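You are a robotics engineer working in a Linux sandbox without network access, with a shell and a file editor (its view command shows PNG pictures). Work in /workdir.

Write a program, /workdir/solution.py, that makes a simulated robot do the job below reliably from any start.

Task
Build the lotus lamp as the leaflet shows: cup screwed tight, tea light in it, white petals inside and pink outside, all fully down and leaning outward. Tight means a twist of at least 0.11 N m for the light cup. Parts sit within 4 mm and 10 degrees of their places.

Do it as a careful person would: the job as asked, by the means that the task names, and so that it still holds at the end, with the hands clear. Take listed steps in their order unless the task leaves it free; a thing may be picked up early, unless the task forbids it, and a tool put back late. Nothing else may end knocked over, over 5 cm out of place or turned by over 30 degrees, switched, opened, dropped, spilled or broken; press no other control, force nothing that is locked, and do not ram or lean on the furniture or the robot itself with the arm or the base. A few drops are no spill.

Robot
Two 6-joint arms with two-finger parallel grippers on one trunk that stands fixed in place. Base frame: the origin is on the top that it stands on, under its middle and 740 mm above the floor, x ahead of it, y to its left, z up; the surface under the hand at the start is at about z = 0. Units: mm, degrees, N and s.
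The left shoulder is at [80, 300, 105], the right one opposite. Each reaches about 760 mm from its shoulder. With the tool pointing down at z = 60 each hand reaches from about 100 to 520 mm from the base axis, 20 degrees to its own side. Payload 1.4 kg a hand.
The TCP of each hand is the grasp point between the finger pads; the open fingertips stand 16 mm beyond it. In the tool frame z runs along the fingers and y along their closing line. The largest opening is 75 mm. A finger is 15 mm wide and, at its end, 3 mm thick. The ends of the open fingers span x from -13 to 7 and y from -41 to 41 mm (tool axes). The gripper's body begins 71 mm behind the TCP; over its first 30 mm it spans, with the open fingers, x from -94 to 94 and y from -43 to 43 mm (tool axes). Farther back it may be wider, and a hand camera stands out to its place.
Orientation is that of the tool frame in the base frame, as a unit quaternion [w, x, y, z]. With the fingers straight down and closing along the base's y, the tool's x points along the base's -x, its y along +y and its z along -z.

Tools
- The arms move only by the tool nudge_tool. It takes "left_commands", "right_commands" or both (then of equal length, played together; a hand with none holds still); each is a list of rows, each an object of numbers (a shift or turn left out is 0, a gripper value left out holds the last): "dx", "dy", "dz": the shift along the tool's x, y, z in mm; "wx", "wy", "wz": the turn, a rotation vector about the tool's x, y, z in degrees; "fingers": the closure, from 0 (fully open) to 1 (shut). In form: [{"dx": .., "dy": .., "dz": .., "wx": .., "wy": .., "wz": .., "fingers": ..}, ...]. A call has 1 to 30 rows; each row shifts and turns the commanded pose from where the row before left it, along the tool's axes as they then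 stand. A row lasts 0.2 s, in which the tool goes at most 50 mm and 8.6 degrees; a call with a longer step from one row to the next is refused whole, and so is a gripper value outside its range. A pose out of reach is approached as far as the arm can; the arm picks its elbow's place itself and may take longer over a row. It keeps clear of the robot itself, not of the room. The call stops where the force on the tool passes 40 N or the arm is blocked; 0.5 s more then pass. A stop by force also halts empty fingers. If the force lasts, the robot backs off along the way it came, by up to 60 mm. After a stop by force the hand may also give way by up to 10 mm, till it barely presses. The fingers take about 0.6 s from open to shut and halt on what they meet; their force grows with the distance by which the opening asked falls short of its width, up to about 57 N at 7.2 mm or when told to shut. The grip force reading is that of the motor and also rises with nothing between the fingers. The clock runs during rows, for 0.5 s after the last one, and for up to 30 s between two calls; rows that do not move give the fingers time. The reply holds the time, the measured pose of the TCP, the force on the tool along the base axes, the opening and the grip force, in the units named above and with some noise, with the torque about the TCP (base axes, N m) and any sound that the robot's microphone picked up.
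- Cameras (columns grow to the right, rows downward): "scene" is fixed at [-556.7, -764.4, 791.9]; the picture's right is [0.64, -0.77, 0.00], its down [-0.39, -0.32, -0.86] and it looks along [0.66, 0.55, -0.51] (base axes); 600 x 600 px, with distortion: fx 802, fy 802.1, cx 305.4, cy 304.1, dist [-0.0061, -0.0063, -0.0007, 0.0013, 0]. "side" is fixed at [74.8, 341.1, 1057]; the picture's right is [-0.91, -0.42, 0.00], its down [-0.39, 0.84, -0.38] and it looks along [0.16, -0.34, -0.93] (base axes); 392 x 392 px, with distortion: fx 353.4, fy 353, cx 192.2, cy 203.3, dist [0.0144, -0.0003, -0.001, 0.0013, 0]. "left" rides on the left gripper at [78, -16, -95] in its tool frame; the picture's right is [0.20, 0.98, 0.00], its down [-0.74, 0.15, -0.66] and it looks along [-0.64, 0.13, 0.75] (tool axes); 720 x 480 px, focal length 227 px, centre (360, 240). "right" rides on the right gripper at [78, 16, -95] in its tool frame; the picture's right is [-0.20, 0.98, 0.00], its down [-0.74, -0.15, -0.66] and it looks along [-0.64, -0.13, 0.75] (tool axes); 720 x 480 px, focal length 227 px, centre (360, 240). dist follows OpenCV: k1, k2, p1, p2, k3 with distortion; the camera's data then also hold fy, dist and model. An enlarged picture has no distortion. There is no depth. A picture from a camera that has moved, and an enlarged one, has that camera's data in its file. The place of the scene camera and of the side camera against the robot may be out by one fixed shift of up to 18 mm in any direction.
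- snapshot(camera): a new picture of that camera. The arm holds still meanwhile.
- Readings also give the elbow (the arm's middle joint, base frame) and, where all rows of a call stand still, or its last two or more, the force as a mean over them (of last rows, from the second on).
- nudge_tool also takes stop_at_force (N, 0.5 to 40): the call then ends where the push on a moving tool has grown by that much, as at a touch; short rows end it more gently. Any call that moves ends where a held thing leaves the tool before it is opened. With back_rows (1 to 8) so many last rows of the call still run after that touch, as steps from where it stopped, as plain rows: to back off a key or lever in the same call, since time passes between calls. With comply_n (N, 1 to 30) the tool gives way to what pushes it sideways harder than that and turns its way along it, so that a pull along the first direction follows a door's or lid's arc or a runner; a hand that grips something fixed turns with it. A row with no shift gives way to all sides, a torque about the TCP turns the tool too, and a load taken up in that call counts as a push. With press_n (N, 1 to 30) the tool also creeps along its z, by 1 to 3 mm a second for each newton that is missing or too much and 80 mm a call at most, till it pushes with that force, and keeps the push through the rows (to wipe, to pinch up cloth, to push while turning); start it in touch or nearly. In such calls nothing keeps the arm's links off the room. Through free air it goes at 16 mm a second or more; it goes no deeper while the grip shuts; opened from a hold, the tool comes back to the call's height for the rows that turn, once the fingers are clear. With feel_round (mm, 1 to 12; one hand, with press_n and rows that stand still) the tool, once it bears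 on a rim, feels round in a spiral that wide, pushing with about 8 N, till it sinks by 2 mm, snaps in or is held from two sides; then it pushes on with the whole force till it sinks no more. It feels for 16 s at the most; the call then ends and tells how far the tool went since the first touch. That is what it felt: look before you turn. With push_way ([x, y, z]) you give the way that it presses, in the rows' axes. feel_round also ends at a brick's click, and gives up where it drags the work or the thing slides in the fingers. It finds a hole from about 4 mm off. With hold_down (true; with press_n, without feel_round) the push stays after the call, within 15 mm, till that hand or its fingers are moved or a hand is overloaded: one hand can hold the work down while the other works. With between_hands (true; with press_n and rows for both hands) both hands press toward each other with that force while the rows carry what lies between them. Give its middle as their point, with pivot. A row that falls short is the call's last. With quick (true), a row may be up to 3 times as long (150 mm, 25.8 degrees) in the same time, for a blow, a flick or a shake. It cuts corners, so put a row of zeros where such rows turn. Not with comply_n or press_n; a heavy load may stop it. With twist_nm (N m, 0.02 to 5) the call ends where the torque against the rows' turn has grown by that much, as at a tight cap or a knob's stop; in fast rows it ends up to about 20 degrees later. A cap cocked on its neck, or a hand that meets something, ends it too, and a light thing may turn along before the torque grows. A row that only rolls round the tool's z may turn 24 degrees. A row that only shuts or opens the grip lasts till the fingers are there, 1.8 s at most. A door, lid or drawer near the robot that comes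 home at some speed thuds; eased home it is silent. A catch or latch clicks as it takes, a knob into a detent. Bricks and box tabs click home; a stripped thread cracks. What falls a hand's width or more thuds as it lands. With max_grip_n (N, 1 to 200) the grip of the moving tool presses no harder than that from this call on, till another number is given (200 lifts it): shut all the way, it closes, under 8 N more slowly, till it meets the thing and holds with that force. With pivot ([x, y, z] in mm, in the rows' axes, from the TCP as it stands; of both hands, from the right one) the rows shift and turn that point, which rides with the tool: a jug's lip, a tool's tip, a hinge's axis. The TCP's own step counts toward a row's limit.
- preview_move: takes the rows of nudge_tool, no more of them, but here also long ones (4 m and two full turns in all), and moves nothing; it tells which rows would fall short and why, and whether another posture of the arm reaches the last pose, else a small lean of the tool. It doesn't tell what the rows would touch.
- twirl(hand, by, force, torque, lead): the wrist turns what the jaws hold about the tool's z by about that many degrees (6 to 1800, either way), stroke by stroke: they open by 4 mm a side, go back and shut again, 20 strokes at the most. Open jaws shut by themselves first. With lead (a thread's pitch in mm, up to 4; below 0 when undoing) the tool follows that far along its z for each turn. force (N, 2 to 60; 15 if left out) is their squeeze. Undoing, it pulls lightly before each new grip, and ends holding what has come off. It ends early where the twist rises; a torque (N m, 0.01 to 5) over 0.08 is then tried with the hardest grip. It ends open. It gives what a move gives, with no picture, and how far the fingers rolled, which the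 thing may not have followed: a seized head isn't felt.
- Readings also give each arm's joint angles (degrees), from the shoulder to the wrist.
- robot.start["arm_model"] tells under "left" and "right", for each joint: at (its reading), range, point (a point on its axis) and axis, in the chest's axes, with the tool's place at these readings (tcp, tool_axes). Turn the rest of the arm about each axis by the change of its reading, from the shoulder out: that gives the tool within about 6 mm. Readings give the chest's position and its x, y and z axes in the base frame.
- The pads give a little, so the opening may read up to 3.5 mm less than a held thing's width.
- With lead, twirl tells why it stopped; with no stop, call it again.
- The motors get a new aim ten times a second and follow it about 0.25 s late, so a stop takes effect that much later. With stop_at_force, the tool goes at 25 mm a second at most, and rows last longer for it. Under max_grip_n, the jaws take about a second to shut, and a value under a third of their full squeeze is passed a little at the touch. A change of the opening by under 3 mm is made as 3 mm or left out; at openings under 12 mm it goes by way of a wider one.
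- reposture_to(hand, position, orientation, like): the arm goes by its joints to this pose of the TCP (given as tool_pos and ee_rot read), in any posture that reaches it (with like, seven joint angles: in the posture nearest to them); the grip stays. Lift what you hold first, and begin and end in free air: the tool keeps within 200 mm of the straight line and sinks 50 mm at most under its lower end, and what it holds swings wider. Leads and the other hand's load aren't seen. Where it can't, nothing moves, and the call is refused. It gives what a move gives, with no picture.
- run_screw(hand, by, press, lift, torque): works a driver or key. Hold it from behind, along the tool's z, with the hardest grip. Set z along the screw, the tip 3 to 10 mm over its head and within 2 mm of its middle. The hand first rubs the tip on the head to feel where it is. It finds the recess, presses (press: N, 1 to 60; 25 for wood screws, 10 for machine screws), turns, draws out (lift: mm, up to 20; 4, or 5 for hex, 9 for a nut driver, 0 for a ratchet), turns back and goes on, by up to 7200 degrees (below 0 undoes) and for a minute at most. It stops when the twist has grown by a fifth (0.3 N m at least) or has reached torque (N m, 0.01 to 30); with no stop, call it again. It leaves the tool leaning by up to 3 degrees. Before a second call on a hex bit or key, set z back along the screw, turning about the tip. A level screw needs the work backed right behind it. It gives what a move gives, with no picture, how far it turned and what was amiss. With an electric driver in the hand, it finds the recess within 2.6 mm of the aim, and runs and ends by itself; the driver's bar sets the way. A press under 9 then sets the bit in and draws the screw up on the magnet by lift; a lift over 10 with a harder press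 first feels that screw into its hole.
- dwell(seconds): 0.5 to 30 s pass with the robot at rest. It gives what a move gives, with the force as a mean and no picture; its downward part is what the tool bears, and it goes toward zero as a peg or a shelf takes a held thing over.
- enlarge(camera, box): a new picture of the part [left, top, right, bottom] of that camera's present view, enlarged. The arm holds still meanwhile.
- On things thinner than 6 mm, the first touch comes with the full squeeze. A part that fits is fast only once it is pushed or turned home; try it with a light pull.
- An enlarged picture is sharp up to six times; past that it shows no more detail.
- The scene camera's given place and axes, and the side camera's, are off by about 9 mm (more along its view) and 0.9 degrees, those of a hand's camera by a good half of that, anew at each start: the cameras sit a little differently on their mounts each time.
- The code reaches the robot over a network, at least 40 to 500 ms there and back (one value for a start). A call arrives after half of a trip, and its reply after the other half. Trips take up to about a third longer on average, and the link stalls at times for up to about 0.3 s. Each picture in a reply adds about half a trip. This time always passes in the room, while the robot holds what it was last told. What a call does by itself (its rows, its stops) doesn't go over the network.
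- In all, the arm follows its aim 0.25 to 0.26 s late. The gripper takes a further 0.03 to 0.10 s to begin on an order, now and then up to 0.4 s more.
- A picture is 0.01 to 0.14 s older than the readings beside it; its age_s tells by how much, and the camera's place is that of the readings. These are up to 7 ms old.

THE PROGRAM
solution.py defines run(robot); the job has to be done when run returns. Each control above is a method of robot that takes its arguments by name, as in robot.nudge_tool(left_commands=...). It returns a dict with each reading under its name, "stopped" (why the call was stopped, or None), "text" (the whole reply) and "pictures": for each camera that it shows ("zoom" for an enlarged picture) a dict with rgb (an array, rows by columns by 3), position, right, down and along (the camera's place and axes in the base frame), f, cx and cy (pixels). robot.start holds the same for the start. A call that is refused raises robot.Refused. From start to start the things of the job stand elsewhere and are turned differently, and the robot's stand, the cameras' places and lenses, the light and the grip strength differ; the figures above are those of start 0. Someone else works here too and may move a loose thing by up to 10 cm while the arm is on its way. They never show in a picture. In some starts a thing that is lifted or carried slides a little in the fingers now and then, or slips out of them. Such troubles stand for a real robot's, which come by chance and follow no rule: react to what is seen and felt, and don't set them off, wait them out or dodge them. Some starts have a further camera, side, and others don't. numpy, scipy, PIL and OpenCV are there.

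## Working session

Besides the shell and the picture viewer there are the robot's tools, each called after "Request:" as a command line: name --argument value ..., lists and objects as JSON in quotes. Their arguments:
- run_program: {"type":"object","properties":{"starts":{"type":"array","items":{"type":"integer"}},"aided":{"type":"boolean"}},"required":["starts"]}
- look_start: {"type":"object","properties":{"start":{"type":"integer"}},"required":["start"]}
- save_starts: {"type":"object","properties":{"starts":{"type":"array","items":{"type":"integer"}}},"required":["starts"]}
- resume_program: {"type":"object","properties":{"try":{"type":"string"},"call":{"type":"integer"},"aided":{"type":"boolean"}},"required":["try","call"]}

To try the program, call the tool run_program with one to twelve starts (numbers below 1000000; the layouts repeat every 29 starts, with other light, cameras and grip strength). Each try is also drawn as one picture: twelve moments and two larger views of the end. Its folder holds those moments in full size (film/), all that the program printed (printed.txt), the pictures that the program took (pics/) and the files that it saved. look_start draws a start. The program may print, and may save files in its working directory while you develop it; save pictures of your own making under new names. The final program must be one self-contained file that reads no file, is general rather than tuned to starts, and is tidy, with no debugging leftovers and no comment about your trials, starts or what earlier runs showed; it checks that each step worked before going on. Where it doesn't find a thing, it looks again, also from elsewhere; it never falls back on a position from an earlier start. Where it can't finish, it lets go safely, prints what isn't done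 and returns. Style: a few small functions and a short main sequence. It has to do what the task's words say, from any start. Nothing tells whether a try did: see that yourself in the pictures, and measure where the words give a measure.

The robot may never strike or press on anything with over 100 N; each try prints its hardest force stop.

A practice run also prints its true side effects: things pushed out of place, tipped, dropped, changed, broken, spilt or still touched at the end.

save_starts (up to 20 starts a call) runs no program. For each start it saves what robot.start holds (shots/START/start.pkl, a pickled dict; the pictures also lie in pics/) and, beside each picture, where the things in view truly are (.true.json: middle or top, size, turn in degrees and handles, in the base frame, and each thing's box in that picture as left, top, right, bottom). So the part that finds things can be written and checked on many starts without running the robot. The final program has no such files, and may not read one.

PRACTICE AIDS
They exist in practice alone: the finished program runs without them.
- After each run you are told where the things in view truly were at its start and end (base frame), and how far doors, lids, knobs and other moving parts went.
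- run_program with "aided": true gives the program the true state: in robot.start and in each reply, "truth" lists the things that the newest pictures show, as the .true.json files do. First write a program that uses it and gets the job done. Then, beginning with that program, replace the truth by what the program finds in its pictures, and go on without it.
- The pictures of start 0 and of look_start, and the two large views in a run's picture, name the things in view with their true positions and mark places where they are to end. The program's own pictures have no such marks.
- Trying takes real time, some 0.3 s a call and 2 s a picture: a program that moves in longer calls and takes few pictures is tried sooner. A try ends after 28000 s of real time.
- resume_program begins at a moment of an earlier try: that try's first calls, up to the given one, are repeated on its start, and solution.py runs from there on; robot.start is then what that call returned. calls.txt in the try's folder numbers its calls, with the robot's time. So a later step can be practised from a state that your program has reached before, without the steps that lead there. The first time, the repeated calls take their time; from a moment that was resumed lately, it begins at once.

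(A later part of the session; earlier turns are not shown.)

```bash
cd /workdir; ls; wc -l src/*.py; cat dev/wrapper.py; cat src/a_geometry.py src/b_parts.py
```

```text
dev
log.txt
pics
runs
shots
solution.py
src
start0
  116 src/a_geometry.py
  153 src/b_parts.py
  157 src/c_arm.py
  183 src/d_view.py
   80 src/e_calibrate.py
  248 src/f_cell.py
   85 src/g_setup.py
  165 src/g_survey.py
  148 src/h_grips.py
  107 src/i_hands.py
  265 src/j_lamp.py
   77 src/k_main.py
 1784 total
import sys; sys.path.insert(0,'/workdir/dev'); import tr
def run(robot):
    tr.LIMIT[0]=1500
    try: tr.M.run(tr.begin(robot))
    except SystemExit: pass
"""Builds the lotus lamp: cup, tea light, five white petals, five pink petals.

The arms are first calibrated against the lamp's base with their own cameras. Parts are found by
colour and measured by fitting their outlines. A petal is picked where it lies, passed between the
hands till it is held upright by the edges of its blade, and pushed into its slot.
Units: mm, degrees, N. Poses are 4 x 4 matrices; the table is z = 0.
"""
import functools
import heapq
import itertools
import operator
from dataclasses import dataclass, replace

import cv2
import numpy as np
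from scipy import ndimage
from scipy.linalg import block_diag
from scipy.optimize import least_squares
from scipy.spatial import cKDTree
from scipy.spatial.distance import cdist
from scipy.spatial.transform import Rotation

cv2.setNumThreads(1)
RNG = np.random.default_rng(0)


class Trouble(Exception):
    """A step did not work."""


class NoWay(Trouble):
    """A move was not begun, for lack of room."""


# ---------------------------------------------------------------- poses

def turn(axis, degrees):
    """Rotation(s) about the axis 'x', 'y' or 'z'."""
    a = np.radians(np.asarray(degrees, float))
    i, j = {'x': (1, 2), 'y': (2, 0), 'z': (0, 1)}[axis]
    T = np.tile(np.eye(4), a.shape + (1, 1))
    T[..., i, i] = T[..., j, j] = np.cos(a)
    T[..., j, i] = np.sin(a)
    T[..., i, j] = -np.sin(a)
    return T


def shift(x=0., y=0., z=0.):
    offset = np.stack(np.broadcast_arrays(x, y, z), -1)
    T = np.tile(np.eye(4), offset.shape[:-1] + (1, 1))
    T[..., :3, 3] = offset
    return T


def motion(x):
    """Pose(s) from a shift and a rotation vector."""
    x = np.asarray(x, float)
    T = shift(x[..., 0], x[..., 1], x[..., 2])
    T.reshape(-1, 4, 4)[:, :3, :3] = Rotation.from_rotvec(x.reshape(-1, 6)[:, 3:], degrees=True).as_matrix()
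    return T


def twist(T):
    """Shift and rotation vector of pose(s)."""
    return np.concatenate([T[..., :3, 3], Rotation.from_matrix(T[..., :3, :3]).as_rotvec(degrees=True)], -1)


def apply(T, points):
    """Points (n x 3, or one) moved by pose(s)."""
    points = np.asarray(points, float)
    moved = np.atleast_2d(points) @ np.swapaxes(T[..., :3, :3], -1, -2) + T[..., None, :3, 3]
    return moved[..., 0, :] if points.ndim == 1 else moved


def norm(v):
    return np.linalg.norm(v, axis=-1)


def unit(v):
    return v / np.maximum(norm(v), 1e-9)[..., None]


def apart(A, B):
    """Distance and angle between two poses."""
    d = twist(inv(A) @ B)
    return norm(d[..., :3]), norm(d[..., 3:])


def circle(radius, z=0., count=36):
    a = np.linspace(0, 2 * np.pi, count, endpoint=False)
    return np.stack([radius * np.cos(a), radius * np.sin(a), np.full(count, float(z))], 1)


def grid(*axes):
    return np.stack(np.meshgrid(*axes, indexing='ij'), -1).reshape(-1, len(axes)).astype(float)


def facing(direction):
    """Rotation(s) that point z along the direction(s)."""
    x, y, z = np.moveaxis(unit(direction), -1, 0)
    return turn('z', np.degrees(np.arctan2(y, x))) @ turn('y', np.degrees(np.arccos(z)))


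def upright(T):
    """The pose set level on the table."""
    return shift(*T[:2, 3]) @ turn('z', twist(T)[5])


def between(A, B, step=6., angle=3.):
    """Poses along the straight way from A (left out) to B."""
    change = twist(inv(A) @ B)
    count = int(max(norm(change[:3]) / step, norm(change[3:]) / angle)) + 1
    return A @ motion(np.linspace(0, 1, count + 1)[1:, None] * change)


inv, lead = np.linalg.inv, operator.itemgetter(0)


# ---------------------------------------------------------------- the parts

YELLOW_TOP, GREEN_TOP, STUD_TOP, SLOT_DEPTH = 53., 40.9, 64., 19.


class Part:
    """A part made of convex solids, each given by its colour and its corners."""
    redundancy = 4      # so many neighbouring edge points share their errors
    seats = None        # its places in the base's frame
    mouth = drop = 0.   # how far above such a place it enters, and is let go

    def __init__(self, name, solids, skin, probes):
        self.name, self.solids, self.skin = name, solids, skin
        self.probes = probes    # each is a colour, points that have it, and points nearby that don't
        self.centre = skin.mean(0)
        self.balls = skin[cKDTree(skin).query(np.unique(np.round(skin / 9) * 9, axis=0))[1]]

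    def guesses(self, pose):
        """Poses that may be meant by this rough one, each with how far off it may be."""
        standing = (upright(shift(*apply(pose, self.centre))), (6, 6, 2, .3, .3, .3))
        tipped = [(pose @ shift(*self.centre) @ turn('x', flip) @ shift(*-self.centre), (6, 6, 6, 15, 15, 15)) for flip in (0, 180)]
        return [standing] if pose[2, 2] > .8 and pose[2, 3] < 15 else tipped + [standing]

    def edges(self, view, pose):
        """For each solid: its colour, points of its outline, and their outward normals in the picture."""
        outlines = []
        for colour, corners in self.solids:
            pixels = view.project(apply(pose, corners))
            hull = cv2.convexHull(pixels.astype(np.float32), returnPoints=False)[:, 0]
            normals = unit(pixels[np.roll(hull, -1)] - pixels[hull])[:, ::-1] * [1, -1]
            outlines.append((colour, corners[hull], normals, (normals * pixels[hull]).sum(1)))
        for k, (colour, corners, normals, _) in enumerate(outlines):
            sides = np.roll(corners, -1, 0) - corners
            ends = np.cumsum(norm(sides))
            stations = np.arange(1, ends[-1], 2.)
            i = np.searchsorted(ends, stations)
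            points = apply(pose, corners[i] + sides[i] * (1 - (ends[i] - stations) / norm(sides[i]))[:, None])
            pixels = view.project(points)
            outside = np.all([((pixels @ n.T - d).max(1) > 1.5) | (j == k) for j, (_, _, n, d) in enumerate(outlines)], 0)
            yield colour, points[outside], normals[i][outside]


def flat_edges(view, pose, points, beyond):
    """Points on the edges of a level face, and their normals in the picture, toward the points beyond them."""
    points, beyond = apply(pose, points), apply(pose, beyond)
    pixels = view.project(points)
    normals = unit(view.project(points + np.cross(beyond - points, pose[:3, 2])) - pixels)[:, ::-1] * [1, -1]
    return points, normals * np.sign((normals * (view.project(beyond) - pixels)).sum(1))[:, None]


class Round(Part):
    """A round part; each solid is a colour and a list of (radius, height)."""

    def __init__(self, name, *solids):
        skin = [circle(r * share, z, 16) for _, rings in solids for r, z in rings for share in (1, .55)]
        colour, ((radius, low), (_, high)) = solids[0]
        probes = [(colour, np.vstack([circle(radius - 2, low + 2, 12), circle(radius - 2, high - 2, 12), circle(8, high - 2, 4)]),
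                   np.vstack([circle(radius + 9, high, 12), circle(radius + 12, low, 12)]))]
        super().__init__(name, [(colour, np.vstack([circle(r, z) for r, z in rings])) for colour, rings in solids], np.vstack(skin), probes)


class Cup(Round):
    """The cup. Its rim and its floor are brighter than its walls, which shows it against any ground."""
    INNER, FLOOR = 20.6, 16.

    def edges(self, view, pose):
        yield from super().edges(view, pose)
        eye, ring = apply(inv(pose), view.pose[:3, 3]), circle(1, count=64)
        if eye[2] > 60 and view.scale(pose[:3, 3]) > 1.2:
            floor = ring * self.INNER + (0, 0, self.FLOOR)
            far = norm((floor + (eye - floor) * (28 - self.FLOOR) / (eye[2] - self.FLOOR))[:, :2]) < self.INNER - 1.5
            points = np.vstack([floor[far], ring[far] * self.INNER + (0, 0, 28), ring[~far] * 22.7 + (0, 0, 28)])
            yield 'bright', *flat_edges(view, pose, points, points + np.vstack([ring[far], -ring[far], ring[~far]]))


class Petal(Part):
    """A petal. Its frame is at the foot of the tab: z up the tab, y the way the blade leans."""
    KNEE, FOLD, THICK = 23.9, 15.8, 5.55
    STATIONS = np.array([0, .2, .38, .52, .68, .86, 1])

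    def __init__(self, colour, length, widths, lean, ring, top, phase):
        self.colour, self.length, self.widths = colour, length, widths
        self.slots = turn('z', phase - 90 + 72 * np.arange(5)) @ shift(0, ring, top)
        self.seats, self.mouth = self.slots @ shift(z=-SLOT_DEPTH), SLOT_DEPTH
        self.knee = shift(z=self.KNEE) @ turn('x', -lean)
        half = self.half(self.STATIONS, (0, 1))
        tab = np.vstack([grid((-8.2, 8.2), (-2.35, 2.35), [0]), grid((-8.9, 8.9), (-3.05, 3.05), (1, 25))])
        skin = np.vstack([self.surface(20, 4), grid(np.linspace(-9, 9, 5), (-3, 3), np.linspace(0, 24, 7))])
        inside, outside = [self.half(np.linspace(.06, .94, 8), shares, (0,), more) for shares, more in (((.3, .85), 0), ((1,), 6))]
        probes = [(colour, np.vstack([inside, inside * [-1, 1, 1]]), np.vstack([outside, outside * [-1, 1, 1]])),
                  ('white', grid((-6, 6), [0], (3, 9, 15, 21)), np.vstack([grid((-15, 15), [0], (2, 10)), grid((-5, 5), [0], [-6])]))]
        super().__init__(colour + ' petal', [('white', tab), (colour, half), (colour, half * [-1, 1, 1])], skin, probes)

    def half(self, along, across, faces=(-THICK / 2, THICK / 2), more=0.):
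        """Points on both faces of one half of the blade, at these shares of its length and width."""
        x, y, z = grid(across, faces, along).T
        x = x * np.interp(z, self.STATIONS, self.widths) + more
        return apply(self.knee @ turn('z', -self.FOLD), np.c_[x, y, z * self.length])

    def guesses(self, pose):
        chord = shift(*self.centre) @ facing(apply(self.knee, (0, 0, self.length)))
        return [(pose @ chord @ turn('z', flip) @ inv(chord), (6, 6, 6, 10, 10, 10)) for flip in (0, 180)]

    def surface(self, along, across):
        half = self.half(np.linspace(0, 1, along), np.linspace(0, 1, across))
        return np.vstack([half, half * [-1, 1, 1]])


WHITE = Petal('white', 69.8, (8.8, 16.1, 21.5, 22.5, 19.4, 10.7, .1), 17.9, 37.5, YELLOW_TOP, 0)
PINK = Petal('pink', 76., (8.9, 19.8, 26.5, 27.6, 23.7, 13.2, .2), 42.4, 60., GREEN_TOP, 36)
CUP = Cup('cup', ('gold', [(22.7, 14), (22.7, 28)]), ('gold', [(12, 0), (12, 14)]))
LIGHT = Round('tea light', ('white', [(18.9, 0), (18.9, 24)]), ('yellow', [(2.5, 24), (5, 32), (.5, 45)]))
CUP.seats, CUP.mouth, CUP.drop = shift(z=[YELLOW_TOP]), STUD_TOP - YELLOW_TOP, 4.
LIGHT.seats, LIGHT.mouth, LIGHT.drop = shift(z=[69.5]), 11.5, 3.
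DRUM = Round('yellow tier', ('yellow', [(48.85, GREEN_TOP), (48.85, YELLOW_TOP)]))
RACK = Part('rack', [('wood', grid((-90, 90), (-100, 100), (0, 27)))],
            np.array([point for point in grid(np.linspace(-90, 90, 61), np.linspace(-100, 100, 67), np.linspace(0, 27, 10))
                      if (abs(point) > [89, 99, 26]).any()]),
            [('wood', grid(np.linspace(-85, 85, 6), np.linspace(-95, 95, 6), [26]),
              np.vstack([grid((-100, 100), np.linspace(-95, 95, 6), [26]), grid(np.linspace(-85, 85, 6), (-110, 110), [26])]))])


class Base:
    """The lamp's base. It is measured by the rims of its yellow top and of its ten slots."""
    centre, redundancy = np.array([0, 0, YELLOW_TOP]), 1
    slots = np.concatenate([WHITE.slots, PINK.slots])
    skin = np.vstack([circle(r, z, int(1.3 * r)) for r, z in (
        (12, 53), (24, 53), (34, 53), (42, 53), (49, 53), (49, 47), (56, 41), (62, 41), (68, 41), (73.6, 41),
        (73.6, 35), (76, 29), (84, 26), (86, 18), (86, 8))] + [circle(3, STUD_TOP, 4)])

    def __init__(self):
        long = grid(np.linspace(-7.5, 7.5, 8), (-3.4, 3.4), [0])
        short = grid((-9.55, 9.55), (-1.8, 0, 1.8), [0])
        rim, inward = np.vstack([long, short]), -np.sign(np.vstack([long * [0, 1, 0], short * [1, 0, 0]]))
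        self.rims = np.vstack([circle(48.85, YELLOW_TOP, 90), *apply(self.slots, rim)])
        self.beyond = np.vstack([circle(49.85, YELLOW_TOP, 90), *apply(self.slots, rim + inward)])

    def edges(self, view, pose):
        yield 'light', *flat_edges(view, pose, self.rims, self.beyond)


@dataclass(eq=False)
class Thing:
    part: Part
    pose: np.ndarray

    def skin(self):
        return apply(self.pose, self.part.skin)


BASE = Base()
```

```bash
cd /workdir; cat src/c_arm.py src/d_view.py
```

```text
# ---------------------------------------------------------------- the arms

UPPER, FORE, CRANK, WRIST, HAND, OFFSET = 264., 245., 60., 73.9, 166.4, 43.7
LOW = np.array([-148, -88, 2, -88, -88, -118.])
HIGH = np.array([148, 118, 175, 88, 88, 118.])
LEVERS = np.radians([400, 450, 350, 220, 200, 110])
STICKING = np.array([.4, .6, .8, .9, .9, .9])   # a joint that is sent back by less than this may not follow
LINKS = (('z', (0, 0, 0)), ('y', (20, 0, 0)), ('y', (0, 0, UPPER)), ('y', (-CRANK, 0, FORE)),
         ('x', (0, 0, WRIST)), ('z', (0, 0, 0)))
FINGER_ROWS = ((13.5, -2, 4.5, 2.3, 3), (7, -8, 4, 2.8, 4), (0, -14, 4, 3.5, 4), (-8, -20, 3, 4.5, 4),
               (-18, -27, 2, 6.5, 4), (-30, -34, 0, 9, 4), (-44, -48, -4, 13, 4))
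LINK_BALLS = {3: [(0, 0, 0, 44), (0, 0, 40, 36), (-66, 0, 74, 42)],
              2: [(-55, 0, z, 40) for z in (20, 70, 120, 170, 210)],
              1: [(0, 0, 264, 55)] + [(0, 0, z, 42) for z in (180, 120, 60)],
              0: [(0, 0, -60, 50), (15, 0, 0, 55)]}
OUTERMOST = [0, 1, 4, 5, 14, 15, 20, 21, 30, 31, 36, 37, 46, 47, 52, 53, 54, 55, 58, 59, 62, 63, 64, 67, 83, 84]
LUMPS = {'finger': slice(0, 64, 2), 'thumb': slice(1, 64, 2), 'palm': slice(64, 84), 'camera': slice(84, 90),
         'wrist': slice(90, 93), 'forearm': slice(93, 98), 'upper arm': slice(98, 102), 'shoulder': slice(102, 104)}


def chain(q):
    """The six link frames and the tool frame, from the shoulder's frame."""
    frames, T = [], np.eye(4)
    for k, (axis, offset) in enumerate(LINKS):
        T = T @ shift(*offset) @ turn(axis, q[..., k])
        frames.append(T)
    return frames + [T @ shift(OFFSET, 0, HAND)]


def unchain(T):
    """Joint angles for tool pose(s), and by how much they are within reach."""
    x, z = T[..., :3, 0], T[..., :3, 2]
    w = T[..., :3, 3] - HAND * z - OFFSET * x
    swing = np.arctan2(w[..., 1], w[..., 0])
    c, s = np.cos(swing), np.sin(swing)
    (x_out, x_left), (z_out, z_left) = [(c * v[..., 0] + s * v[..., 1], c * v[..., 1] - s * v[..., 0]) for v in (x, z)]
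    yaw = np.arcsin(np.clip(-z_left, -1, 1))
    pitch = np.arctan2(z_out, z[..., 2]) % (2 * np.pi)
    out, up = norm(w[..., :2]) - 20 - WRIST * np.sin(pitch), w[..., 2] - WRIST * np.cos(pitch)
    fore, span = np.hypot(FORE, CRANK), np.hypot(out, up)
    bend = np.arccos(np.clip((span ** 2 - UPPER ** 2 - fore ** 2) / (2 * UPPER * fore), -1, 1))
    lift = np.arctan2(out, up) - np.arctan2(fore * np.sin(bend), UPPER + fore * np.cos(bend))
    elbow = bend + np.arctan2(CRANK, FORE)
    roll = np.arctan2(x_left * np.cos(yaw) + (x_out * np.sin(pitch) + x[..., 2] * np.cos(pitch)) * np.sin(yaw),
                      x_out * np.cos(pitch) - x[..., 2] * np.sin(pitch))
    q = np.degrees(np.stack([swing, lift, elbow, pitch - lift - elbow, yaw, roll], -1))
    return q, np.minimum(UPPER + fore - span, norm(w[..., :2]) - 50) / 2


def sag(q):
    """How far each joint gives way under the arm's weight, by its softness and its play."""
    lift, fore, pitch = np.moveaxis(np.radians(np.cumsum(q[..., 1:4], -1)), -1, 0)
    yaw = np.radians(q[..., 4])
    wrist = (1.2 + .67 * np.cos(yaw)) * np.sin(pitch) - .09 * np.cos(pitch)
    elbow = wrist + 5.13 * np.sin(fore) - 1.44 * np.cos(fore)
    torques = np.stack([0 * yaw, elbow + 7.97 * np.sin(lift), elbow, wrist, .67 * np.cos(pitch) * np.sin(yaw), 0 * yaw], -1)
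    return torques * [0, .045, .07, .22, .3, 0] + np.tanh(torques / .1) * [0, .15, 0, .13, .15, 0]


@functools.cache
def shut_gripper(side):
    balls = [(x, s * r, z, r) for z, x0, x1, r, n in FINGER_ROWS for x in np.linspace(x0, x1, n) for s in (-1, 1)]
    balls += [(x, s * 19, -62, 14) for x in np.linspace(-84, -4, 5) for s in (-1, 1)]
    balls += [(x, y, -75, 14) for x in (-80, -56, -32, -8) for y in (-33, -11, 11, 33)]
    balls += [(-44, 0, z, 32) for z in (-105, -135, -165)] + [(-76, 0, -98, 20), (85, -17 * side, -104, 22)]
    balls += [(x, -side * (x + 20) / 6, -115, 8) for x in (-5, 10, 25, 40, 55)]
    return np.array(balls, float)


def gripper_balls(side, width):
    """Centres (in the tool frame) and radii of balls that fill the gripper at these opening(s)."""
    balls = shut_gripper(side)
    jaws = np.sign(balls[:, :3]) * [0, .5, 0] * (np.arange(len(balls)) < 64)[:, None]
    return balls[:, :3] + np.multiply.outer(width, jaws), balls[:, 3]


class Arm:
    """An arm with its camera. Joint angles q are as read; `errors` tells how the real arm differs:
    six joint offsets, the camera's place on the hand, and the shoulder's place on the table."""
    DOUBT = np.array([.5, .5, .6, 3, 2, 2.5, 3, 3, 8, .3, .3, .3, 12, 6, 3, .5, .5, .1])

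    def __init__(self, name, start):
        self.name, self.side = name, 1 if name == 'left' else -1
        self.shoulder = shift(60, 300 * self.side, 105)
        self.lens = (shift(78, -16.2 * self.side, -95) @ turn('z', -90 - 11.7 * self.side)
                     @ turn('x', 41.05) @ turn('z', 180))
        self.rest = np.array([45. * self.side, -25, 105, 60, 0, 0])
        self.errors = np.zeros(len(self.DOUBT))
        self.table_tone = table_tone(start['pictures'][name]['rgb'])
        self.load = self.grip = self.hold = None    # the part in the hand, how it is held, its pose in the tool frame
        self.pinching = False
        self.read(start)
        self.aim = self.reading
        self.padding = np.minimum(.03 * norm(self.balls(self.rest, 0)[0] - self.tool(self.rest)[:3, 3]), 8)

    def read(self, reply):
        self.reading = shift(*reply[self.name + '_tool_pos'])
        self.reading[:3, :3] = Rotation.from_quat(np.roll(reply[self.name + '_ee_rot'], -1)).as_matrix()
        self.q = unchain(inv(self.shoulder) @ self.reading)[0]
        self.width, self.force = reply[self.name + '_width'], np.array(reply[self.name + '_contact_force'])

    def goal(self):
        """The joint angles that the arm was last sent to."""
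        return unchain(inv(self.shoulder) @ self.aim)[0]

    def parked(self):
        return abs(self.q - self.rest).max() < 3

    def frames(self, q, errors=None):
        errors = self.errors if errors is None else errors
        mount = self.shoulder @ motion(errors[12:])
        return [mount @ frame for frame in chain(q + errors[:6] + sag(q + errors[:6]))]

    def tool(self, q=None):
        return self.frames(self.q if q is None else q)[-1]

    def eye(self, errors=None):
        """The camera's pose in the tool frame."""
        return self.lens @ motion((self.errors if errors is None else errors)[6:12])

    def camera(self, q, errors=None):
        return self.frames(q, errors)[-1] @ self.eye(errors)

    def solve(self, T):
        """Joint angles for true tool pose(s), and their distance from the arm's limits."""
        q, spare = unchain(inv(self.shoulder @ motion(self.errors[12:])) @ T)
        q = q - sag(q - sag(q)) - self.errors[:6]
        return q, np.minimum(spare, np.minimum(q - LOW, HIGH - q).min(-1))

    def balls(self, q, width=None):
        """Centres and radii of balls that fill the arm, in the order of LUMPS."""
        frames = self.frames(q)
        centres, radii = gripper_balls(self.side, self.width if width is None else width)
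        links = [(frames[link], np.array(balls, float)) for link, balls in LINK_BALLS.items()]
        return (np.concatenate([apply(frames[-1], centres)] + [apply(T, balls[:, :3]) for T, balls in links], -2),
                np.concatenate([radii] + [balls[:, 3] for _, balls in links]))

    def guard(self, q, width):
        """The gap between the hand and the rest of the robot, as the robot itself reckons it from its readings."""
        frames = [self.shoulder @ frame for frame in chain(q)]
        centres, radii = gripper_balls(self.side, width)
        centres, radii = apply(frames[-1], centres[..., OUTERMOST, :]), radii[OUTERMOST]
        gaps = [norm(np.maximum(abs(centres - middle) - half, 0)) - radii
                for middle, half in (((60, 300 * self.side, 0), (42, 104, 70)), ((0, 0, 0), (52, 52, 75)))]
        gaps += [norm(centres - apply(frames[link], ball[:3])[..., None, :]) - radii - ball[3]
                 for link in (1, 0) for ball in LINK_BALLS[link]]
        return np.min(gaps, (0, -1))

    def body(self):
        """Balls that fill the arm as it stands, with its load."""
        centres, radii = self.balls(self.q)
        if not self.load:
            return centres, radii
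        load = apply(self.tool() @ self.hold, self.load.balls)
        return np.vstack([centres, load]), np.r_[radii, np.full(len(load), 2.)]


# ---------------------------------------------------------------- pictures

OTHER, TABLE, ROSE, PALE, GREY, YELLOW, GREEN, WOOD, HIDDEN = range(9)
LOOKS = {'white': {PALE: 1, GREY: .7}, 'pink': {ROSE: 1}, 'yellow': {YELLOW: 1, WOOD: .7}, 'wood': {WOOD: 1},
         'gold': {YELLOW: 1, WOOD: 1, PALE: .7, GREY: .7, OTHER: .7}}


def tones(rgb):
    """Redness, blueness and lightness of each pixel."""
    r, g, b = cv2.split(np.log(cv2.GaussianBlur(rgb.astype(np.float32), (0, 0), .9) + 4))
    return np.dstack([r - g, b - g, g])


def table_tone(rgb):
    """The tone of the table, the bluest large surface; all colours are judged against it."""
    pixels = tones(rgb)[::4, ::4].reshape(-1, 3)
    pixels = pixels[pixels[:, 2] > 3.7]
    blue = pixels[:, 1] - pixels[:, 0]
    tone = np.median(pixels[(blue > np.percentile(blue, 82)) & (blue < np.percentile(blue, 92))], 0)
    for _ in range(4):
        tone = np.median(pixels[norm(pixels[:, :2] - tone[:2]) < .1], 0)
    return tone


def label(red, blue, light):
    plain = (abs(red - .22) < .15) & (abs(blue + .2) < .17)
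    table = (abs(red) < .16) & (abs(blue) < .13) & (blue - red > -.13) | (abs(red + .15) < .15) & (abs(blue - .12) < .12)
    rules = {TABLE: table, ROSE: (red > .42) & (blue > -.2) & (blue < .35 * red), PALE: plain & (light > .1),
             GREY: plain, YELLOW: (blue < -.95) & (red > .2), GREEN: (red < -.05) & (blue < -.3),
             WOOD: (blue < -.37) & (red > .1)}
    return np.select(list(rules.values()), list(rules), OTHER).astype(np.uint8)


class View:
    """A hand camera's picture, with each pixel labelled by its colour."""

    def __init__(self, arm, picture):
        self.arm, self.focal, self.rgb = arm, picture['f'], np.ascontiguousarray(picture['rgb'], np.uint8)
        self.slack = .01    # by how much the camera's place may be out
        self.centre = np.array([picture['cx'], picture['cy']]) - .5
        reading = arm.reading.copy()
        axes = np.array([picture[axis] for axis in ('right', 'down', 'along')]).T
        reading[:3, :3] = Rotation.from_matrix(axes @ arm.lens[:3, :3].T).as_matrix()
        self.q = unchain(inv(arm.shoulder) @ reading)[0]
        self.place(arm.camera(self.q))
        red, blue, light = cv2.split(tones(self.rgb) - arm.table_tone)
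        self.labels, self.light = label(red, blue, light), np.exp(light / 2).astype(np.float16)

    def place(self, pose):
        self.pose, self.inverse = pose, inv(pose)

    def project(self, points):
        seen = apply(self.inverse, points)
        return self.focal * seen[..., :2] / np.maximum(seen[..., 2:], 1) + self.centre

    def scale(self, points):
        """Pixels to the millimetre at these points."""
        return self.focal / np.maximum(apply(self.inverse, points)[..., 2], 1)

    def pick(self, image, pixels, outside):
        x, y = np.moveaxis(np.rint(np.clip(pixels, -1, 1e4)).astype(np.int32), -1, 0)
        height, width = image.shape
        inside = (x >= 0) & (y >= 0) & (x < width) & (y < height)
        return np.where(inside, image[np.clip(y, 0, height - 1), np.clip(x, 0, width - 1)], outside)

    def colours(self, points):
        return self.pick(self.labels, self.project(points), HIDDEN)

    def hide(self, centres, radii):
        """Marks the convex hull of these balls as hidden."""
        front = apply(self.inverse, centres)[:, 2] > radii + 5
        rings = facing(centres[front] - self.pose[:3, 3])[:, None] @ np.c_[circle(1, count=10), np.zeros(10)][..., None]
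        points = centres[front, None] + rings[..., :3, 0] * radii[front, None, None]
        if len(points):
            pixels = np.clip(self.project(points.reshape(-1, 3)), -8000, 8000).astype(np.int32)
            cv2.fillConvexPoly(self.labels, cv2.convexHull(pixels), HIDDEN)

    def field(self, colour, pixels):
        """How much these pixels look like the inside of a solid of that colour; nan where it can't be told."""
        labels = self.pick(self.labels, pixels, HIDDEN)
        if colour in LOOKS:
            return likeness(colour)[labels]
        covered = np.isin(labels, (HIDDEN, ROSE, PALE, GREY, TABLE) if colour == 'light' else HIDDEN)
        return np.where(covered, np.nan, 2 * self.pick(self.light, pixels, 0).astype(float))

    def match(self, colour, points, normals, reach):
        """For each edge point: how far along its normal (mm) the edge lies, whether one is found, and whether one should be."""
        scale, steps = self.scale(points), np.arange(-10, 11)
        offsets = np.maximum(reach * scale / 10, .5)[:, None] * np.arange(-13, 14)
        beside = normals[:, None, ::-1] * [1, -1] * np.array([-1.5, 0, 1.5])[:, None, None, None]
        pixels = np.clip(self.project(points)[:, None] + offsets[..., None] * normals[:, None] + beside, -9, 9999)
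        like = self.field(colour, pixels).mean(0)
        rgb = cv2.remap(self.rgb, pixels.reshape(-1, 27, 2).astype(np.float32), None, cv2.INTER_LINEAR).reshape(3, -1, 27, 3).mean(0)
        change, hue, leaving = fall(rgb), unit(rgb[:, 3:24] + 4), fall(like)
        darker = (change * hue).sum(-1)
        contrast = norm(change - darker[..., None] * hue / 2) / norm(rgb.mean(1) + 15)[:, None]
        inside = np.nan_to_num(like[:, :21] + like[:, np.r_[0, 1, :19]]) > .6 if colour in LOOKS else darker > 0
        peaks = (contrast >= ndimage.maximum_filter1d(contrast, 3).clip(.08)) & (abs(steps) < 10) & np.isfinite(leaving) & inside
        merit = contrast.clip(0, .25) + .15 * ndimage.maximum_filter1d(np.nan_to_num(leaving).clip(0), 5)
        best = (peaks * merit / (1 + (steps / 6) ** 2)).argmax(1)[:, None]
        weights = (contrast - np.take_along_axis(contrast, best, 1) / 2).clip(0) * (abs(steps + 10 - best) <= 3) + 1e-9
        in_view = np.isfinite(leaving[:, 10])
        found = peaks.any(1) & in_view
        due = in_view & ((colour not in LOOKS) | ~(like[:, 6:21] > .6).all(1))
        return (weights * offsets[:, 3:24]).sum(1) / weights.sum(1) / scale, found, found | due


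def fall(values):
    """By how much values fall along lines of 27, at the middle 21."""
    return sum(w * (values[:, 3 - k:24 - k] - values[:, 3 + k:24 + k]) for k, w in ((1, .3), (2, .4), (3, .3)))


def shown(part, pose, views):
    """The share of the part's middle that has its colour in these pictures, where nothing hides it."""
    colour, points, _ = part.probes[0]
    labels = np.concatenate([view.colours(apply(pose, points)) for view in views])
    own = likeness(colour)[labels] > 0
    return (own.sum() + 2) / ((own | ~np.isin(labels, (HIDDEN, ROSE, PALE))).sum() + 3)


def likeness(colour):
    return np.array([LOOKS[colour].get(kind, 0) for kind in range(HIDDEN)] + [np.nan])


@dataclass
class Fit:
    pose: np.ndarray
    share: float    # of the visible outline that lies on edges in the pictures
    count: int      # of the edge points that do
    spread: np.ndarray  # covariance of a shift and a turn about the shape's centre
    shifts: np.ndarray  # of the shape in each view, within its slack


def edge_equations(shape, pose, view, reach):
    """For each edge found: how a small motion of the shape moves it, how far it is off, and its noise."""
    equations, visible = [np.zeros((0, 8))], 0
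    for colour, points, normals in shape.edges(view, pose):
        if not len(points):
            continue
        miss, found, seen = view.match(colour, points, normals, reach)
        rays = apply(view.inverse, points)
        push = np.c_[normals, -(normals * rays[:, :2]).sum(1) / rays[:, 2]] @ view.pose[:3, :3].T
        lever = np.radians(np.cross(points - apply(pose, shape.centre), push))
        equations.append(np.c_[push, lever, miss, np.hypot(.2, .5 / view.scale(points))][found])
        visible += seen.sum()
    return np.vstack(equations), visible


def covariance(doubt, size):
    return doubt if np.ndim(doubt) == 2 else np.eye(size) * np.square(doubt)


def fit(shape, pose, views, doubt=(6, 6, 6, 8, 8, 8), reaches=(6, 4, 3, 2, 1.2, 1)):
    """The pose near `pose` that lays the shape's edges on the pictures. `doubt` tells how far off it may be,
    and each view's slack how far off its camera may be: both as standard deviations, or as a covariance."""
    prior = inv(block_diag(covariance(doubt, 6), *[covariance(view.slack, 3) for view in views]))
    total = np.zeros(len(prior))
    for reach in reaches:
        blocks, visible = [], 0
        for k, view in enumerate(views):
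            rows, seen = edge_equations(shape, shift(*total[6 + 3 * k:9 + 3 * k]) @ pose, view, reach)
            blocks.append(np.c_[rows[:, :6], np.kron(np.eye(len(views))[k], rows[:, :3]), rows[:, 6:]])
            visible += seen
        rows = np.vstack(blocks)
        slopes, miss, noise = rows[:, :-2], rows[:, -2], np.maximum(rows[:, -1], (reach - 1) / 4)
        step = np.zeros(len(prior))
        for tolerance in (4, 2, 1.5, 1.5):
            weights = 1 / (noise ** 2 + ((miss - slopes @ step) / tolerance) ** 2) / shape.redundancy
            normal = (slopes.T * weights) @ slopes + prior
            step = np.linalg.solve(normal, (slopes.T * weights) @ miss - prior @ total)
        total += step
        pivot = shift(*apply(pose, shape.centre))
        pose = pivot @ motion(step[:6]) @ inv(pivot) @ pose
    count = int((abs(miss - slopes @ step) < 2 * noise).sum())
    return Fit(pose, count / max(visible, 1), count, inv(normal)[:6, :6], total[6:].reshape(-1, 3))


def best_fit(part, guesses, views, reaches=(8, 6, 4, 3, 2, 1.3, 1, 1, 1), favour=1.):
    """The best of the fits from these guesses; the first is favoured by a factor."""
    fits = [fit(part, pose, views, doubt, reaches) for pose, doubt in guesses]
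    return max(fits, key=lambda found: found.share * found.count ** .5 * (favour if found is fits[0] else 1))
```

```bash
cd /workdir; cat src/e_calibrate.py src/f_cell.py
```

```text
# ---------------------------------------------------------------- finding the base, calibrating the arms

def base_place(view, near, within):
    """Where a picture shows a yellow disc in a green ring, within that distance of `near`."""
    steps = np.arange(-within - 76, within + 77, 3.)
    radius = np.hypot(*np.meshgrid(*[np.arange(-75, 76, 3.)] * 2))
    disc, ring = [(zone / zone.sum()).astype(np.float32) for zone in ((radius > 26) & (radius < 47), (radius > 52) & (radius < 72))]
    top, tier = [view.colours(grid(near[0] + steps, near[1] + steps, [z])).reshape(len(steps), -1) for z in (YELLOW_TOP, GREEN_TOP)]
    score = sum(cv2.matchTemplate(image.astype(np.float32), kernel, cv2.TM_CCORR) for image, kernel in (
        (1. * (top == YELLOW) - (top == GREEN) - np.isin(top, (TABLE, WOOD)), disc),
        (1. * (tier == GREEN) - .5 * (tier == YELLOW) - np.isin(tier, (TABLE, WOOD)), ring)))
    i, j = np.unravel_index(score.argmax(), score.shape)
    return shift(near[0] + steps[i + 25], near[1] + steps[j + 25]) if score.max() > .35 else None


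def base_turn(view, pose):
    """The pose turned, by 36 degrees at most, so that its slots lie on the dark places."""
    poses = pose @ turn('z', np.arange(-36, 36.))
    inside, beside = [view.field('light', view.project(apply(poses, apply(BASE.slots, spots).reshape(-1, 3))))
                      for spots in (grid((-6, 6), (-1.5, 1.5), [0]), grid((-14, 14), (-1.5, 1.5), [0]))]
    return poses[np.nansum(beside - inside, 1).argmax()]


def sight_base(view, guess, within):
    """The base's pose in one picture, or None. It is sought within that distance of the guess."""
    def sure(found):
        return found.share > .72 and found.count > 50

    found = fit(BASE, guess, [view], (3, 3, 3, 1, 1, 2), (3, 2, 1.2, 1, 1))
    place = None if sure(found) and within < 20 else base_place(view, guess[:2, 3], within)
    if place is not None:
        pose = fit(DRUM, place @ turn('z', twist(guess)[5]), [view], (15, 15, 15, 3, 3, 1), (10, 7, 4, 2)).pose
        for reaches in ((4, 3), (4, 3, 2, 1.2, 1, 1)):
            found = fit(BASE, base_turn(view, pose), [view], (15, 15, 15, 5, 5, 15), reaches)
            pose = found.pose
    return found if sure(found) else None


@dataclass
class Sighting:
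    """The base as one arm's camera saw it."""
    arm: Arm
    q: np.ndarray
    seen: np.ndarray
    weight: np.ndarray

    @classmethod
    def of(cls, view, found):
        spread = 4 * found.spread + np.diag([.3, .3, .3, .08, .08, .08]) ** 2
        return cls(view.arm, view.q, view.inverse @ found.pose @ shift(*BASE.centre), inv(np.linalg.cholesky(spread)))


def adjust(arms, sightings, moved_at=None):
    """The arms' errors and the base's last pose that explain the sightings best, and the misfit of each.
    If `moved_at` is given, the base was moved just before that sighting."""
    count = len(Arm.DOUBT)
    q, seen, weights = [np.array([getattr(s, key) for s in sightings]) for key in ('q', 'seen', 'weight')]
    later = np.arange(len(sightings)) >= (moved_at or 0)

    def tops(x):
        poses = np.zeros((len(sightings), 4, 4))
        for arm, errors in zip(arms, x[:-6].reshape(2, count)):
            own = np.array([s.arm is arm for s in sightings])
            poses[own] = arm.camera(q[own], errors) @ seen[own]
        return poses

    def misfits(x):
        poses, (east, north, yaw) = tops(x), np.where(later[:, None], x[-3:], x[-6:-3]).T
        turned = twist(poses @ turn('z', -yaw))
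        turned[:, 5] = (turned[:, 5] + 36) % 72 - 36
        off = (weights @ (turned - np.c_[east, north, np.full(len(q), YELLOW_TOP), np.zeros((len(q), 3))])[..., None])[..., 0]
        return np.r_[off.ravel(), x[:-6] / np.tile(Arm.DOUBT, 2)]

    x = np.r_[arms[0].errors, arms[1].errors, np.zeros(6)]
    x[-6:] = twist(tops(x)[[0, -1]])[:, [0, 1, 5]].ravel()
    result = least_squares(misfits, x, x_scale='jac', ftol=1e-4)
    errors, (east, north, yaw) = result.x[:-6].reshape(2, count), result.x[-3:]
    return result.cost, errors, shift(east, north) @ turn('z', yaw), norm(result.fun[:6 * len(q)].reshape(-1, 6))


# ---------------------------------------------------------------- moving and looking

LEAN = .45      # of the leaflet


def joint_line(start, end, step):
    count = int(norm((end - start) * LEVERS) / step) + 1
    return np.linspace(start, end, count + 1)[1:]


def ball_gaps(centres, radii, others, other_radii):
    """For each ball, the gap to the nearest of the others."""
    gaps = np.full(centres.shape[:-1], 99.)
    reach = radii[:, None] + 30
    near = ((centres > (others - other_radii[:, None]).min(0) - reach)
            & (centres < (others + other_radii[:, None]).max(0) + reach)).all(-1)
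    gaps[near] = (cdist(centres[near], others) - other_radii).min(1)
    return np.where(near, gaps - radii, 99.)


def in_sight(eyes, points, centres, radii, beyond=0.):
    """For each eye and point: whether the line through them misses the balls, up to so far beyond the point."""
    seen = np.zeros((len(eyes), len(points)), bool)
    for k, offsets in enumerate(centres - eyes[:, None]):
        rays = points - eyes[k]
        along = unit(rays) @ offsets.T
        hit = along > np.sqrt(np.maximum((offsets ** 2).sum(1) - radii ** 2, 0))
        seen[k] = ~(hit & (along < norm(rays)[:, None] + beyond)).any(1)
    return seen


class Cell:
    """The robot in its room. It moves the arms clear of all that is known to be there."""
    MAST = np.vstack([circle(45, 20), circle(45, 60), *[circle(30, z, 12) for z in range(80, 500, 20)]])

    def __init__(self, robot):
        self.robot = robot
        self.arms = [Arm(name, robot.start) for name in ('left', 'right')]
        self.middle = 0.    # of the strip of the table that is surveyed
        self.forget(100.)

    def forget(self, height):
        """Takes the table for unknown: the arms then stay so high above it, and well before the leaflet."""
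        self.floor, self.wall, self.obstacles = height, 500., {}
        self.put('mast', self.MAST)

    def other(self, arm):
        return self.arms[arm is self.arms[0]]

    def put(self, key, points):
        """Enters an obstacle; with None, takes it out."""
        self.obstacles.pop(key, None)
        if points is not None:
            self.obstacles[key] = points
        self.tree = cKDTree(np.vstack(list(self.obstacles.values())))

    def room_gaps(self, points):
        """Distances from the table, the things on it, the leaflet behind them and whatever is beside the surveyed strip."""
        x, y, z = np.moveaxis(points, -1, 0)
        beside = np.maximum(610 - abs(y - self.middle), z - np.clip(x - 200, 80, 300))
        gaps = np.minimum.reduce([z - self.floor, .9 * (self.wall + LEAN * z - x), beside])
        low = (z < 220) | (x < 120) | (x > 500)
        gaps[low] = np.minimum(gaps[low], self.tree.query(points[low], distance_upper_bound=80)[0])
        return gaps

    def clearance(self, arm, q, width=None, ahead=False):
        """The least gap of the arm and its load at these joint angles; more room is left far from the fingertips.
        For planning `ahead`, the load is left out and the other arm is taken as parked."""
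        other = self.other(arm)
        centres, radii = arm.balls(q, width)
        radii = radii + arm.padding
        own = norm(centres[..., 64:90:2, None, :] - centres[..., None, 98:, :]) - radii[64:90:2, None] - radii[98:]
        centres, radii = centres[..., :101, :], radii[:101]
        if arm.load and not ahead:
            centres = np.concatenate([centres, apply(arm.tool(q) @ arm.hold, arm.load.balls)], -2)
            radii = np.r_[radii, np.full(len(arm.load.balls), 2.)]
        gaps = np.minimum(self.room_gaps(centres) - radii,
                          ball_gaps(centres, radii, *(other.balls(other.rest) if ahead else other.body())))
        wrist = apply(turn('z', -q[..., 0]) @ chain(q)[4], np.zeros(3))[..., 0]
        guard = arm.guard(q, arm.width if width is None else width)
        return np.minimum.reduce([gaps.min(-1), own.min((-1, -2)) + 15, 3 * (guard - 3), wrist - 40])

    def command(self, mover, tool, **arguments):
        try:
            reply = dict(getattr(self.robot, tool)(**arguments))
        except self.robot.Refused as refusal:
            raise Trouble('a move was refused: %s' % refusal) from None
        if 'out of reach' in reply['text']:
            reply['stopped'] = reply['stopped'] or 'out of reach'
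        for arm in self.arms:
            arm.read(reply)
            if reply['stopped'] and arm is mover or max(apart(arm.aim, arm.reading) / np.array([20, 5])) > 1:
                arm.aim = arm.reading
        for arm in self.arms:
            if arm.load and (arm.width < 3.5 or arm is mover and 'left the tool' in reply['text']):
                part, arm.load = arm.load, None
                raise Trouble('the %s slipped out of the fingers' % part.name)
        return reply

    def follow(self, arm, path, **options):
        """Drives through these joint angles, a row each. Tells why it stopped, or None."""
        for poses in np.array_split(arm.shoulder @ chain(np.array(path))[-1], (len(path) + 29) // 30):
            steps = twist(inv(np.concatenate([[arm.aim], poses[:-1]])) @ poses)
            arm.aim = poses[-1]
            stopped = self.rows(arm, [dict(zip(('dx', 'dy', 'dz', 'wx', 'wy', 'wz'), step)) for step in steps.tolist()], **options)
            if stopped:
                return stopped
        return None

    def rows(self, arm, rows, **options):
        return self.command(arm, 'nudge_tool', **{arm.name + '_commands': rows}, **options)['stopped']

    def open_to(self, arm, width):
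        arm.pinching, arm.load = False, None
        self.rows(arm, [{'fingers': float(np.clip(1 - width / 75, 0, 1))}])

    def shut(self, arm, force):
        arm.pinching = True
        self.rows(arm, [{'fingers': 1.}], max_grip_n=force)

    def slide(self, arm, pose, step=20., **options):
        """Moves the tool straight to a true pose."""
        path, spare = arm.solve(between(arm.tool(arm.goal()), pose, step, min(step, 7)))
        if spare.min() < -2:
            raise NoWay('the straight way leaves the reach of the arm')
        return self.follow(arm, path, **options)

    def withdraw(self, arm, pose):
        """Moves the tool straight toward a true pose, as far as the arm reaches."""
        path, spare = arm.solve(between(arm.tool(arm.goal()), pose, 10, 5))
        within = np.minimum.accumulate(np.minimum(spare + 2, arm.guard(path, arm.width))) > 0
        if within.any():
            self.follow(arm, path[within])

    def settle(self, arm, pose, point):
        """Makes up for the joints' friction, which keeps this point of the tool from its place at that pose."""
        for _ in range(2):
            miss = apply(pose, point) - apply(arm.tool(), point)
            if 1.2 < norm(miss) < 6:
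                self.slide(arm, shift(*miss) @ arm.tool(arm.goal()))

    def come_down(self, arm, pose, point, rounds):
        """Brings this point of the tool down to its place at that pose, and tells the aim that does so.
        Friction holds each joint back against its last motion, so the same way is gone again with that lag made up for."""
        goal, above = arm.solve(shift(z=[0, 9]) @ pose)[0]
        run_up = np.copysign(np.maximum(abs(above - goal), STICKING), above - goal) * np.array([1, 1, .6, .3, 0])[:, None]
        aim = pose
        for _ in range(rounds):
            self.follow(arm, arm.solve(aim)[0] + run_up)
            miss = apply(pose, point) - apply(arm.tool(), point)
            aim = shift(*np.clip(miss, -5, 5)) @ aim
            if norm(miss[:2]) < .45:
                break
        return shift(0, 0, miss[2]) @ arm.tool(arm.goal())

    def route(self, arm, goal):
        """Joint angles to pass on a free way to the goal."""
        ends = np.array([arm.q, goal])
        tight = np.minimum(self.clearance(arm, ends), 12) - 1.5
        if tight[1] < -4:
            raise NoWay('no room for the %s arm at its goal' % arm.name)

        def free(start, end):
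            path = joint_line(start, end, 10)
            wanted = np.minimum((tight + .1 * norm((path[:, None] - ends) * LEVERS)).min(1), 12)
            return all((self.clearance(arm, path[i::4]) > wanted[i::4]).all() for i in range(min(4, len(path))))

        if free(*ends):
            return [goal]
        trees = [[[end]] for end in ends]
        for attempt in range(500):
            spread = np.array([10, 12, 12, 15, 15, 20]) * (.5 + attempt / 50) ** .5
            share = RNG.choice([0, .5, 1])
            via = np.clip(ends[0] + share * (ends[1] - ends[0]) + [0, -12, 0, 0, 0, 0] + spread * RNG.normal(size=6), LOW + 3, HIGH - 3)
            if self.clearance(arm, via) < 12 or via[2] < 22 or not 10 < via[1:4].sum() < 270:
                continue
            ways = [next((way + [via] for way in [tree[0], *sorted(tree[1:], key=lambda w: norm((w[-1] - via) * LEVERS))[:2]]
                          if free(way[-1], via)), None) for tree in trees]
            if all(ways):
                return ways[0][1:] + ways[1][-2::-1]
            for tree, way in zip(trees, ways):
                tree += [way] if way else []
        raise NoWay('no free way for the %s arm' % arm.name)

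    def travel(self, arm, goal, opening=None):
        """Goes to these joint angles by a free way, with the fingers so far open."""
        if opening is not None and opening < arm.width - 1:
            self.open_to(arm, opening)
        path, start = [], arm.goal()
        for end in self.route(arm, goal):
            shares = np.linspace(0, 1, 101)
            poses = chain(start + shares[:, None] * (end - start))[-1]
            distance, angle = apart(poses[:-1], poses[1:])
            effort = np.r_[0, np.cumsum(np.maximum(distance / 45, angle / 8))]
            shares = np.interp(np.linspace(0, effort[-1], int(effort[-1]) + 2)[1:], effort, shares)
            path += [*(start + shares[:, None] * (end - start)), end]
            start = end
        stopped = self.follow(arm, path[:-1])
        if stopped or max(apart(arm.tool(), arm.tool(goal)) / np.array([18, 5])) > 1:
            raise Trouble('the %s arm was held up: %s' % (arm.name, stopped))
        if opening is not None and opening > arm.width + 1:
            self.open_to(arm, opening)

    def park(self, arm):
        if not arm.parked():
            self.travel(arm, arm.rest)

    def look(self, arm, target=None, radius=None):
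        """A picture from the arm's camera, enlarged around the target if there is one."""
        if target is None:
            picture = self.robot.snapshot(camera=arm.name)['pictures'][arm.name]
        else:
            x, y, z = apply(inv(arm.camera(arm.q)), target)
            half = np.clip(227 * radius * norm([x, y, z]) / z ** 2, 40, 240) * np.array([1.5, 1])
            middle = np.clip(227 * np.array([x, y]) / z + (360, 240), half, (720, 480) - half)
            box = [int(edge) for edge in (*(middle - half), *(middle + half))]
            picture = self.robot.enlarge(camera=arm.name, box=box)['pictures']['zoom']
        view = View(arm, picture)
        for body in self.arms:
            centres, radii = body.balls(body.q)
            for name, lump in LUMPS.items():
                if body is not arm or name != 'camera':
                    view.hide(centres[lump], radii[lump] * 1.15 + .7)
        return view

    def viewpoints(self, arm, target, near, far, elevation=30., count=4000):
        """Free joint angles from which the camera looks at the target, and the directions it is seen from."""
        ways = unit(RNG.normal(size=(count, 3)) + [0, 0, .7])
        ways = ways[ways[:, 2] > np.sin(np.radians(elevation))]
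        roll, down, aside, distance = RNG.uniform((0, -28, -27, near), (360, -14, 27, far), (len(ways), 4)).T
        cameras = shift(*(target + ways * distance[:, None]).T) @ facing(-ways) @ turn('z', roll) @ turn('y', aside) @ turn('x', down)
        q, spare = arm.solve(cameras @ inv(arm.eye()))
        q, ways, eyes = [values[spare > 4][:300] for values in (q, ways, cameras[:, :3, 3])]
        centres, radii = arm.balls(q)
        good = in_sight(eyes, target[None], centres[:, 93:], radii[93:] + 25)[:, 0] & (self.clearance(arm, q) > 14)
        good &= ball_gaps(centres, radii + 15, *self.other(arm).body()).min(-1) > 25
        return q[good], ways[good]

    def visible(self, arm, eyes, points):
        """Which of the points the arm's camera sees from each of these places."""
        near = [apply(body.tool() @ body.hold, body.load.skin) for body in self.arms if body.load]
        near = np.vstack(near + [self.tree.data[self.tree.query_ball_point(points.mean(0), 130)]])
        near = near[(cdist(near, points).min(1) > 7) & (near[:, 2] > points[:, 2].min())]
        near = np.unique(np.round(near / 6) * 6, axis=0)
        centres, radii = self.other(arm).balls(self.other(arm).q)
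        return in_sight(eyes, points, near, 4.5) & in_sight(eyes, points, centres, radii * 1.15 + 1, 1e3)
```

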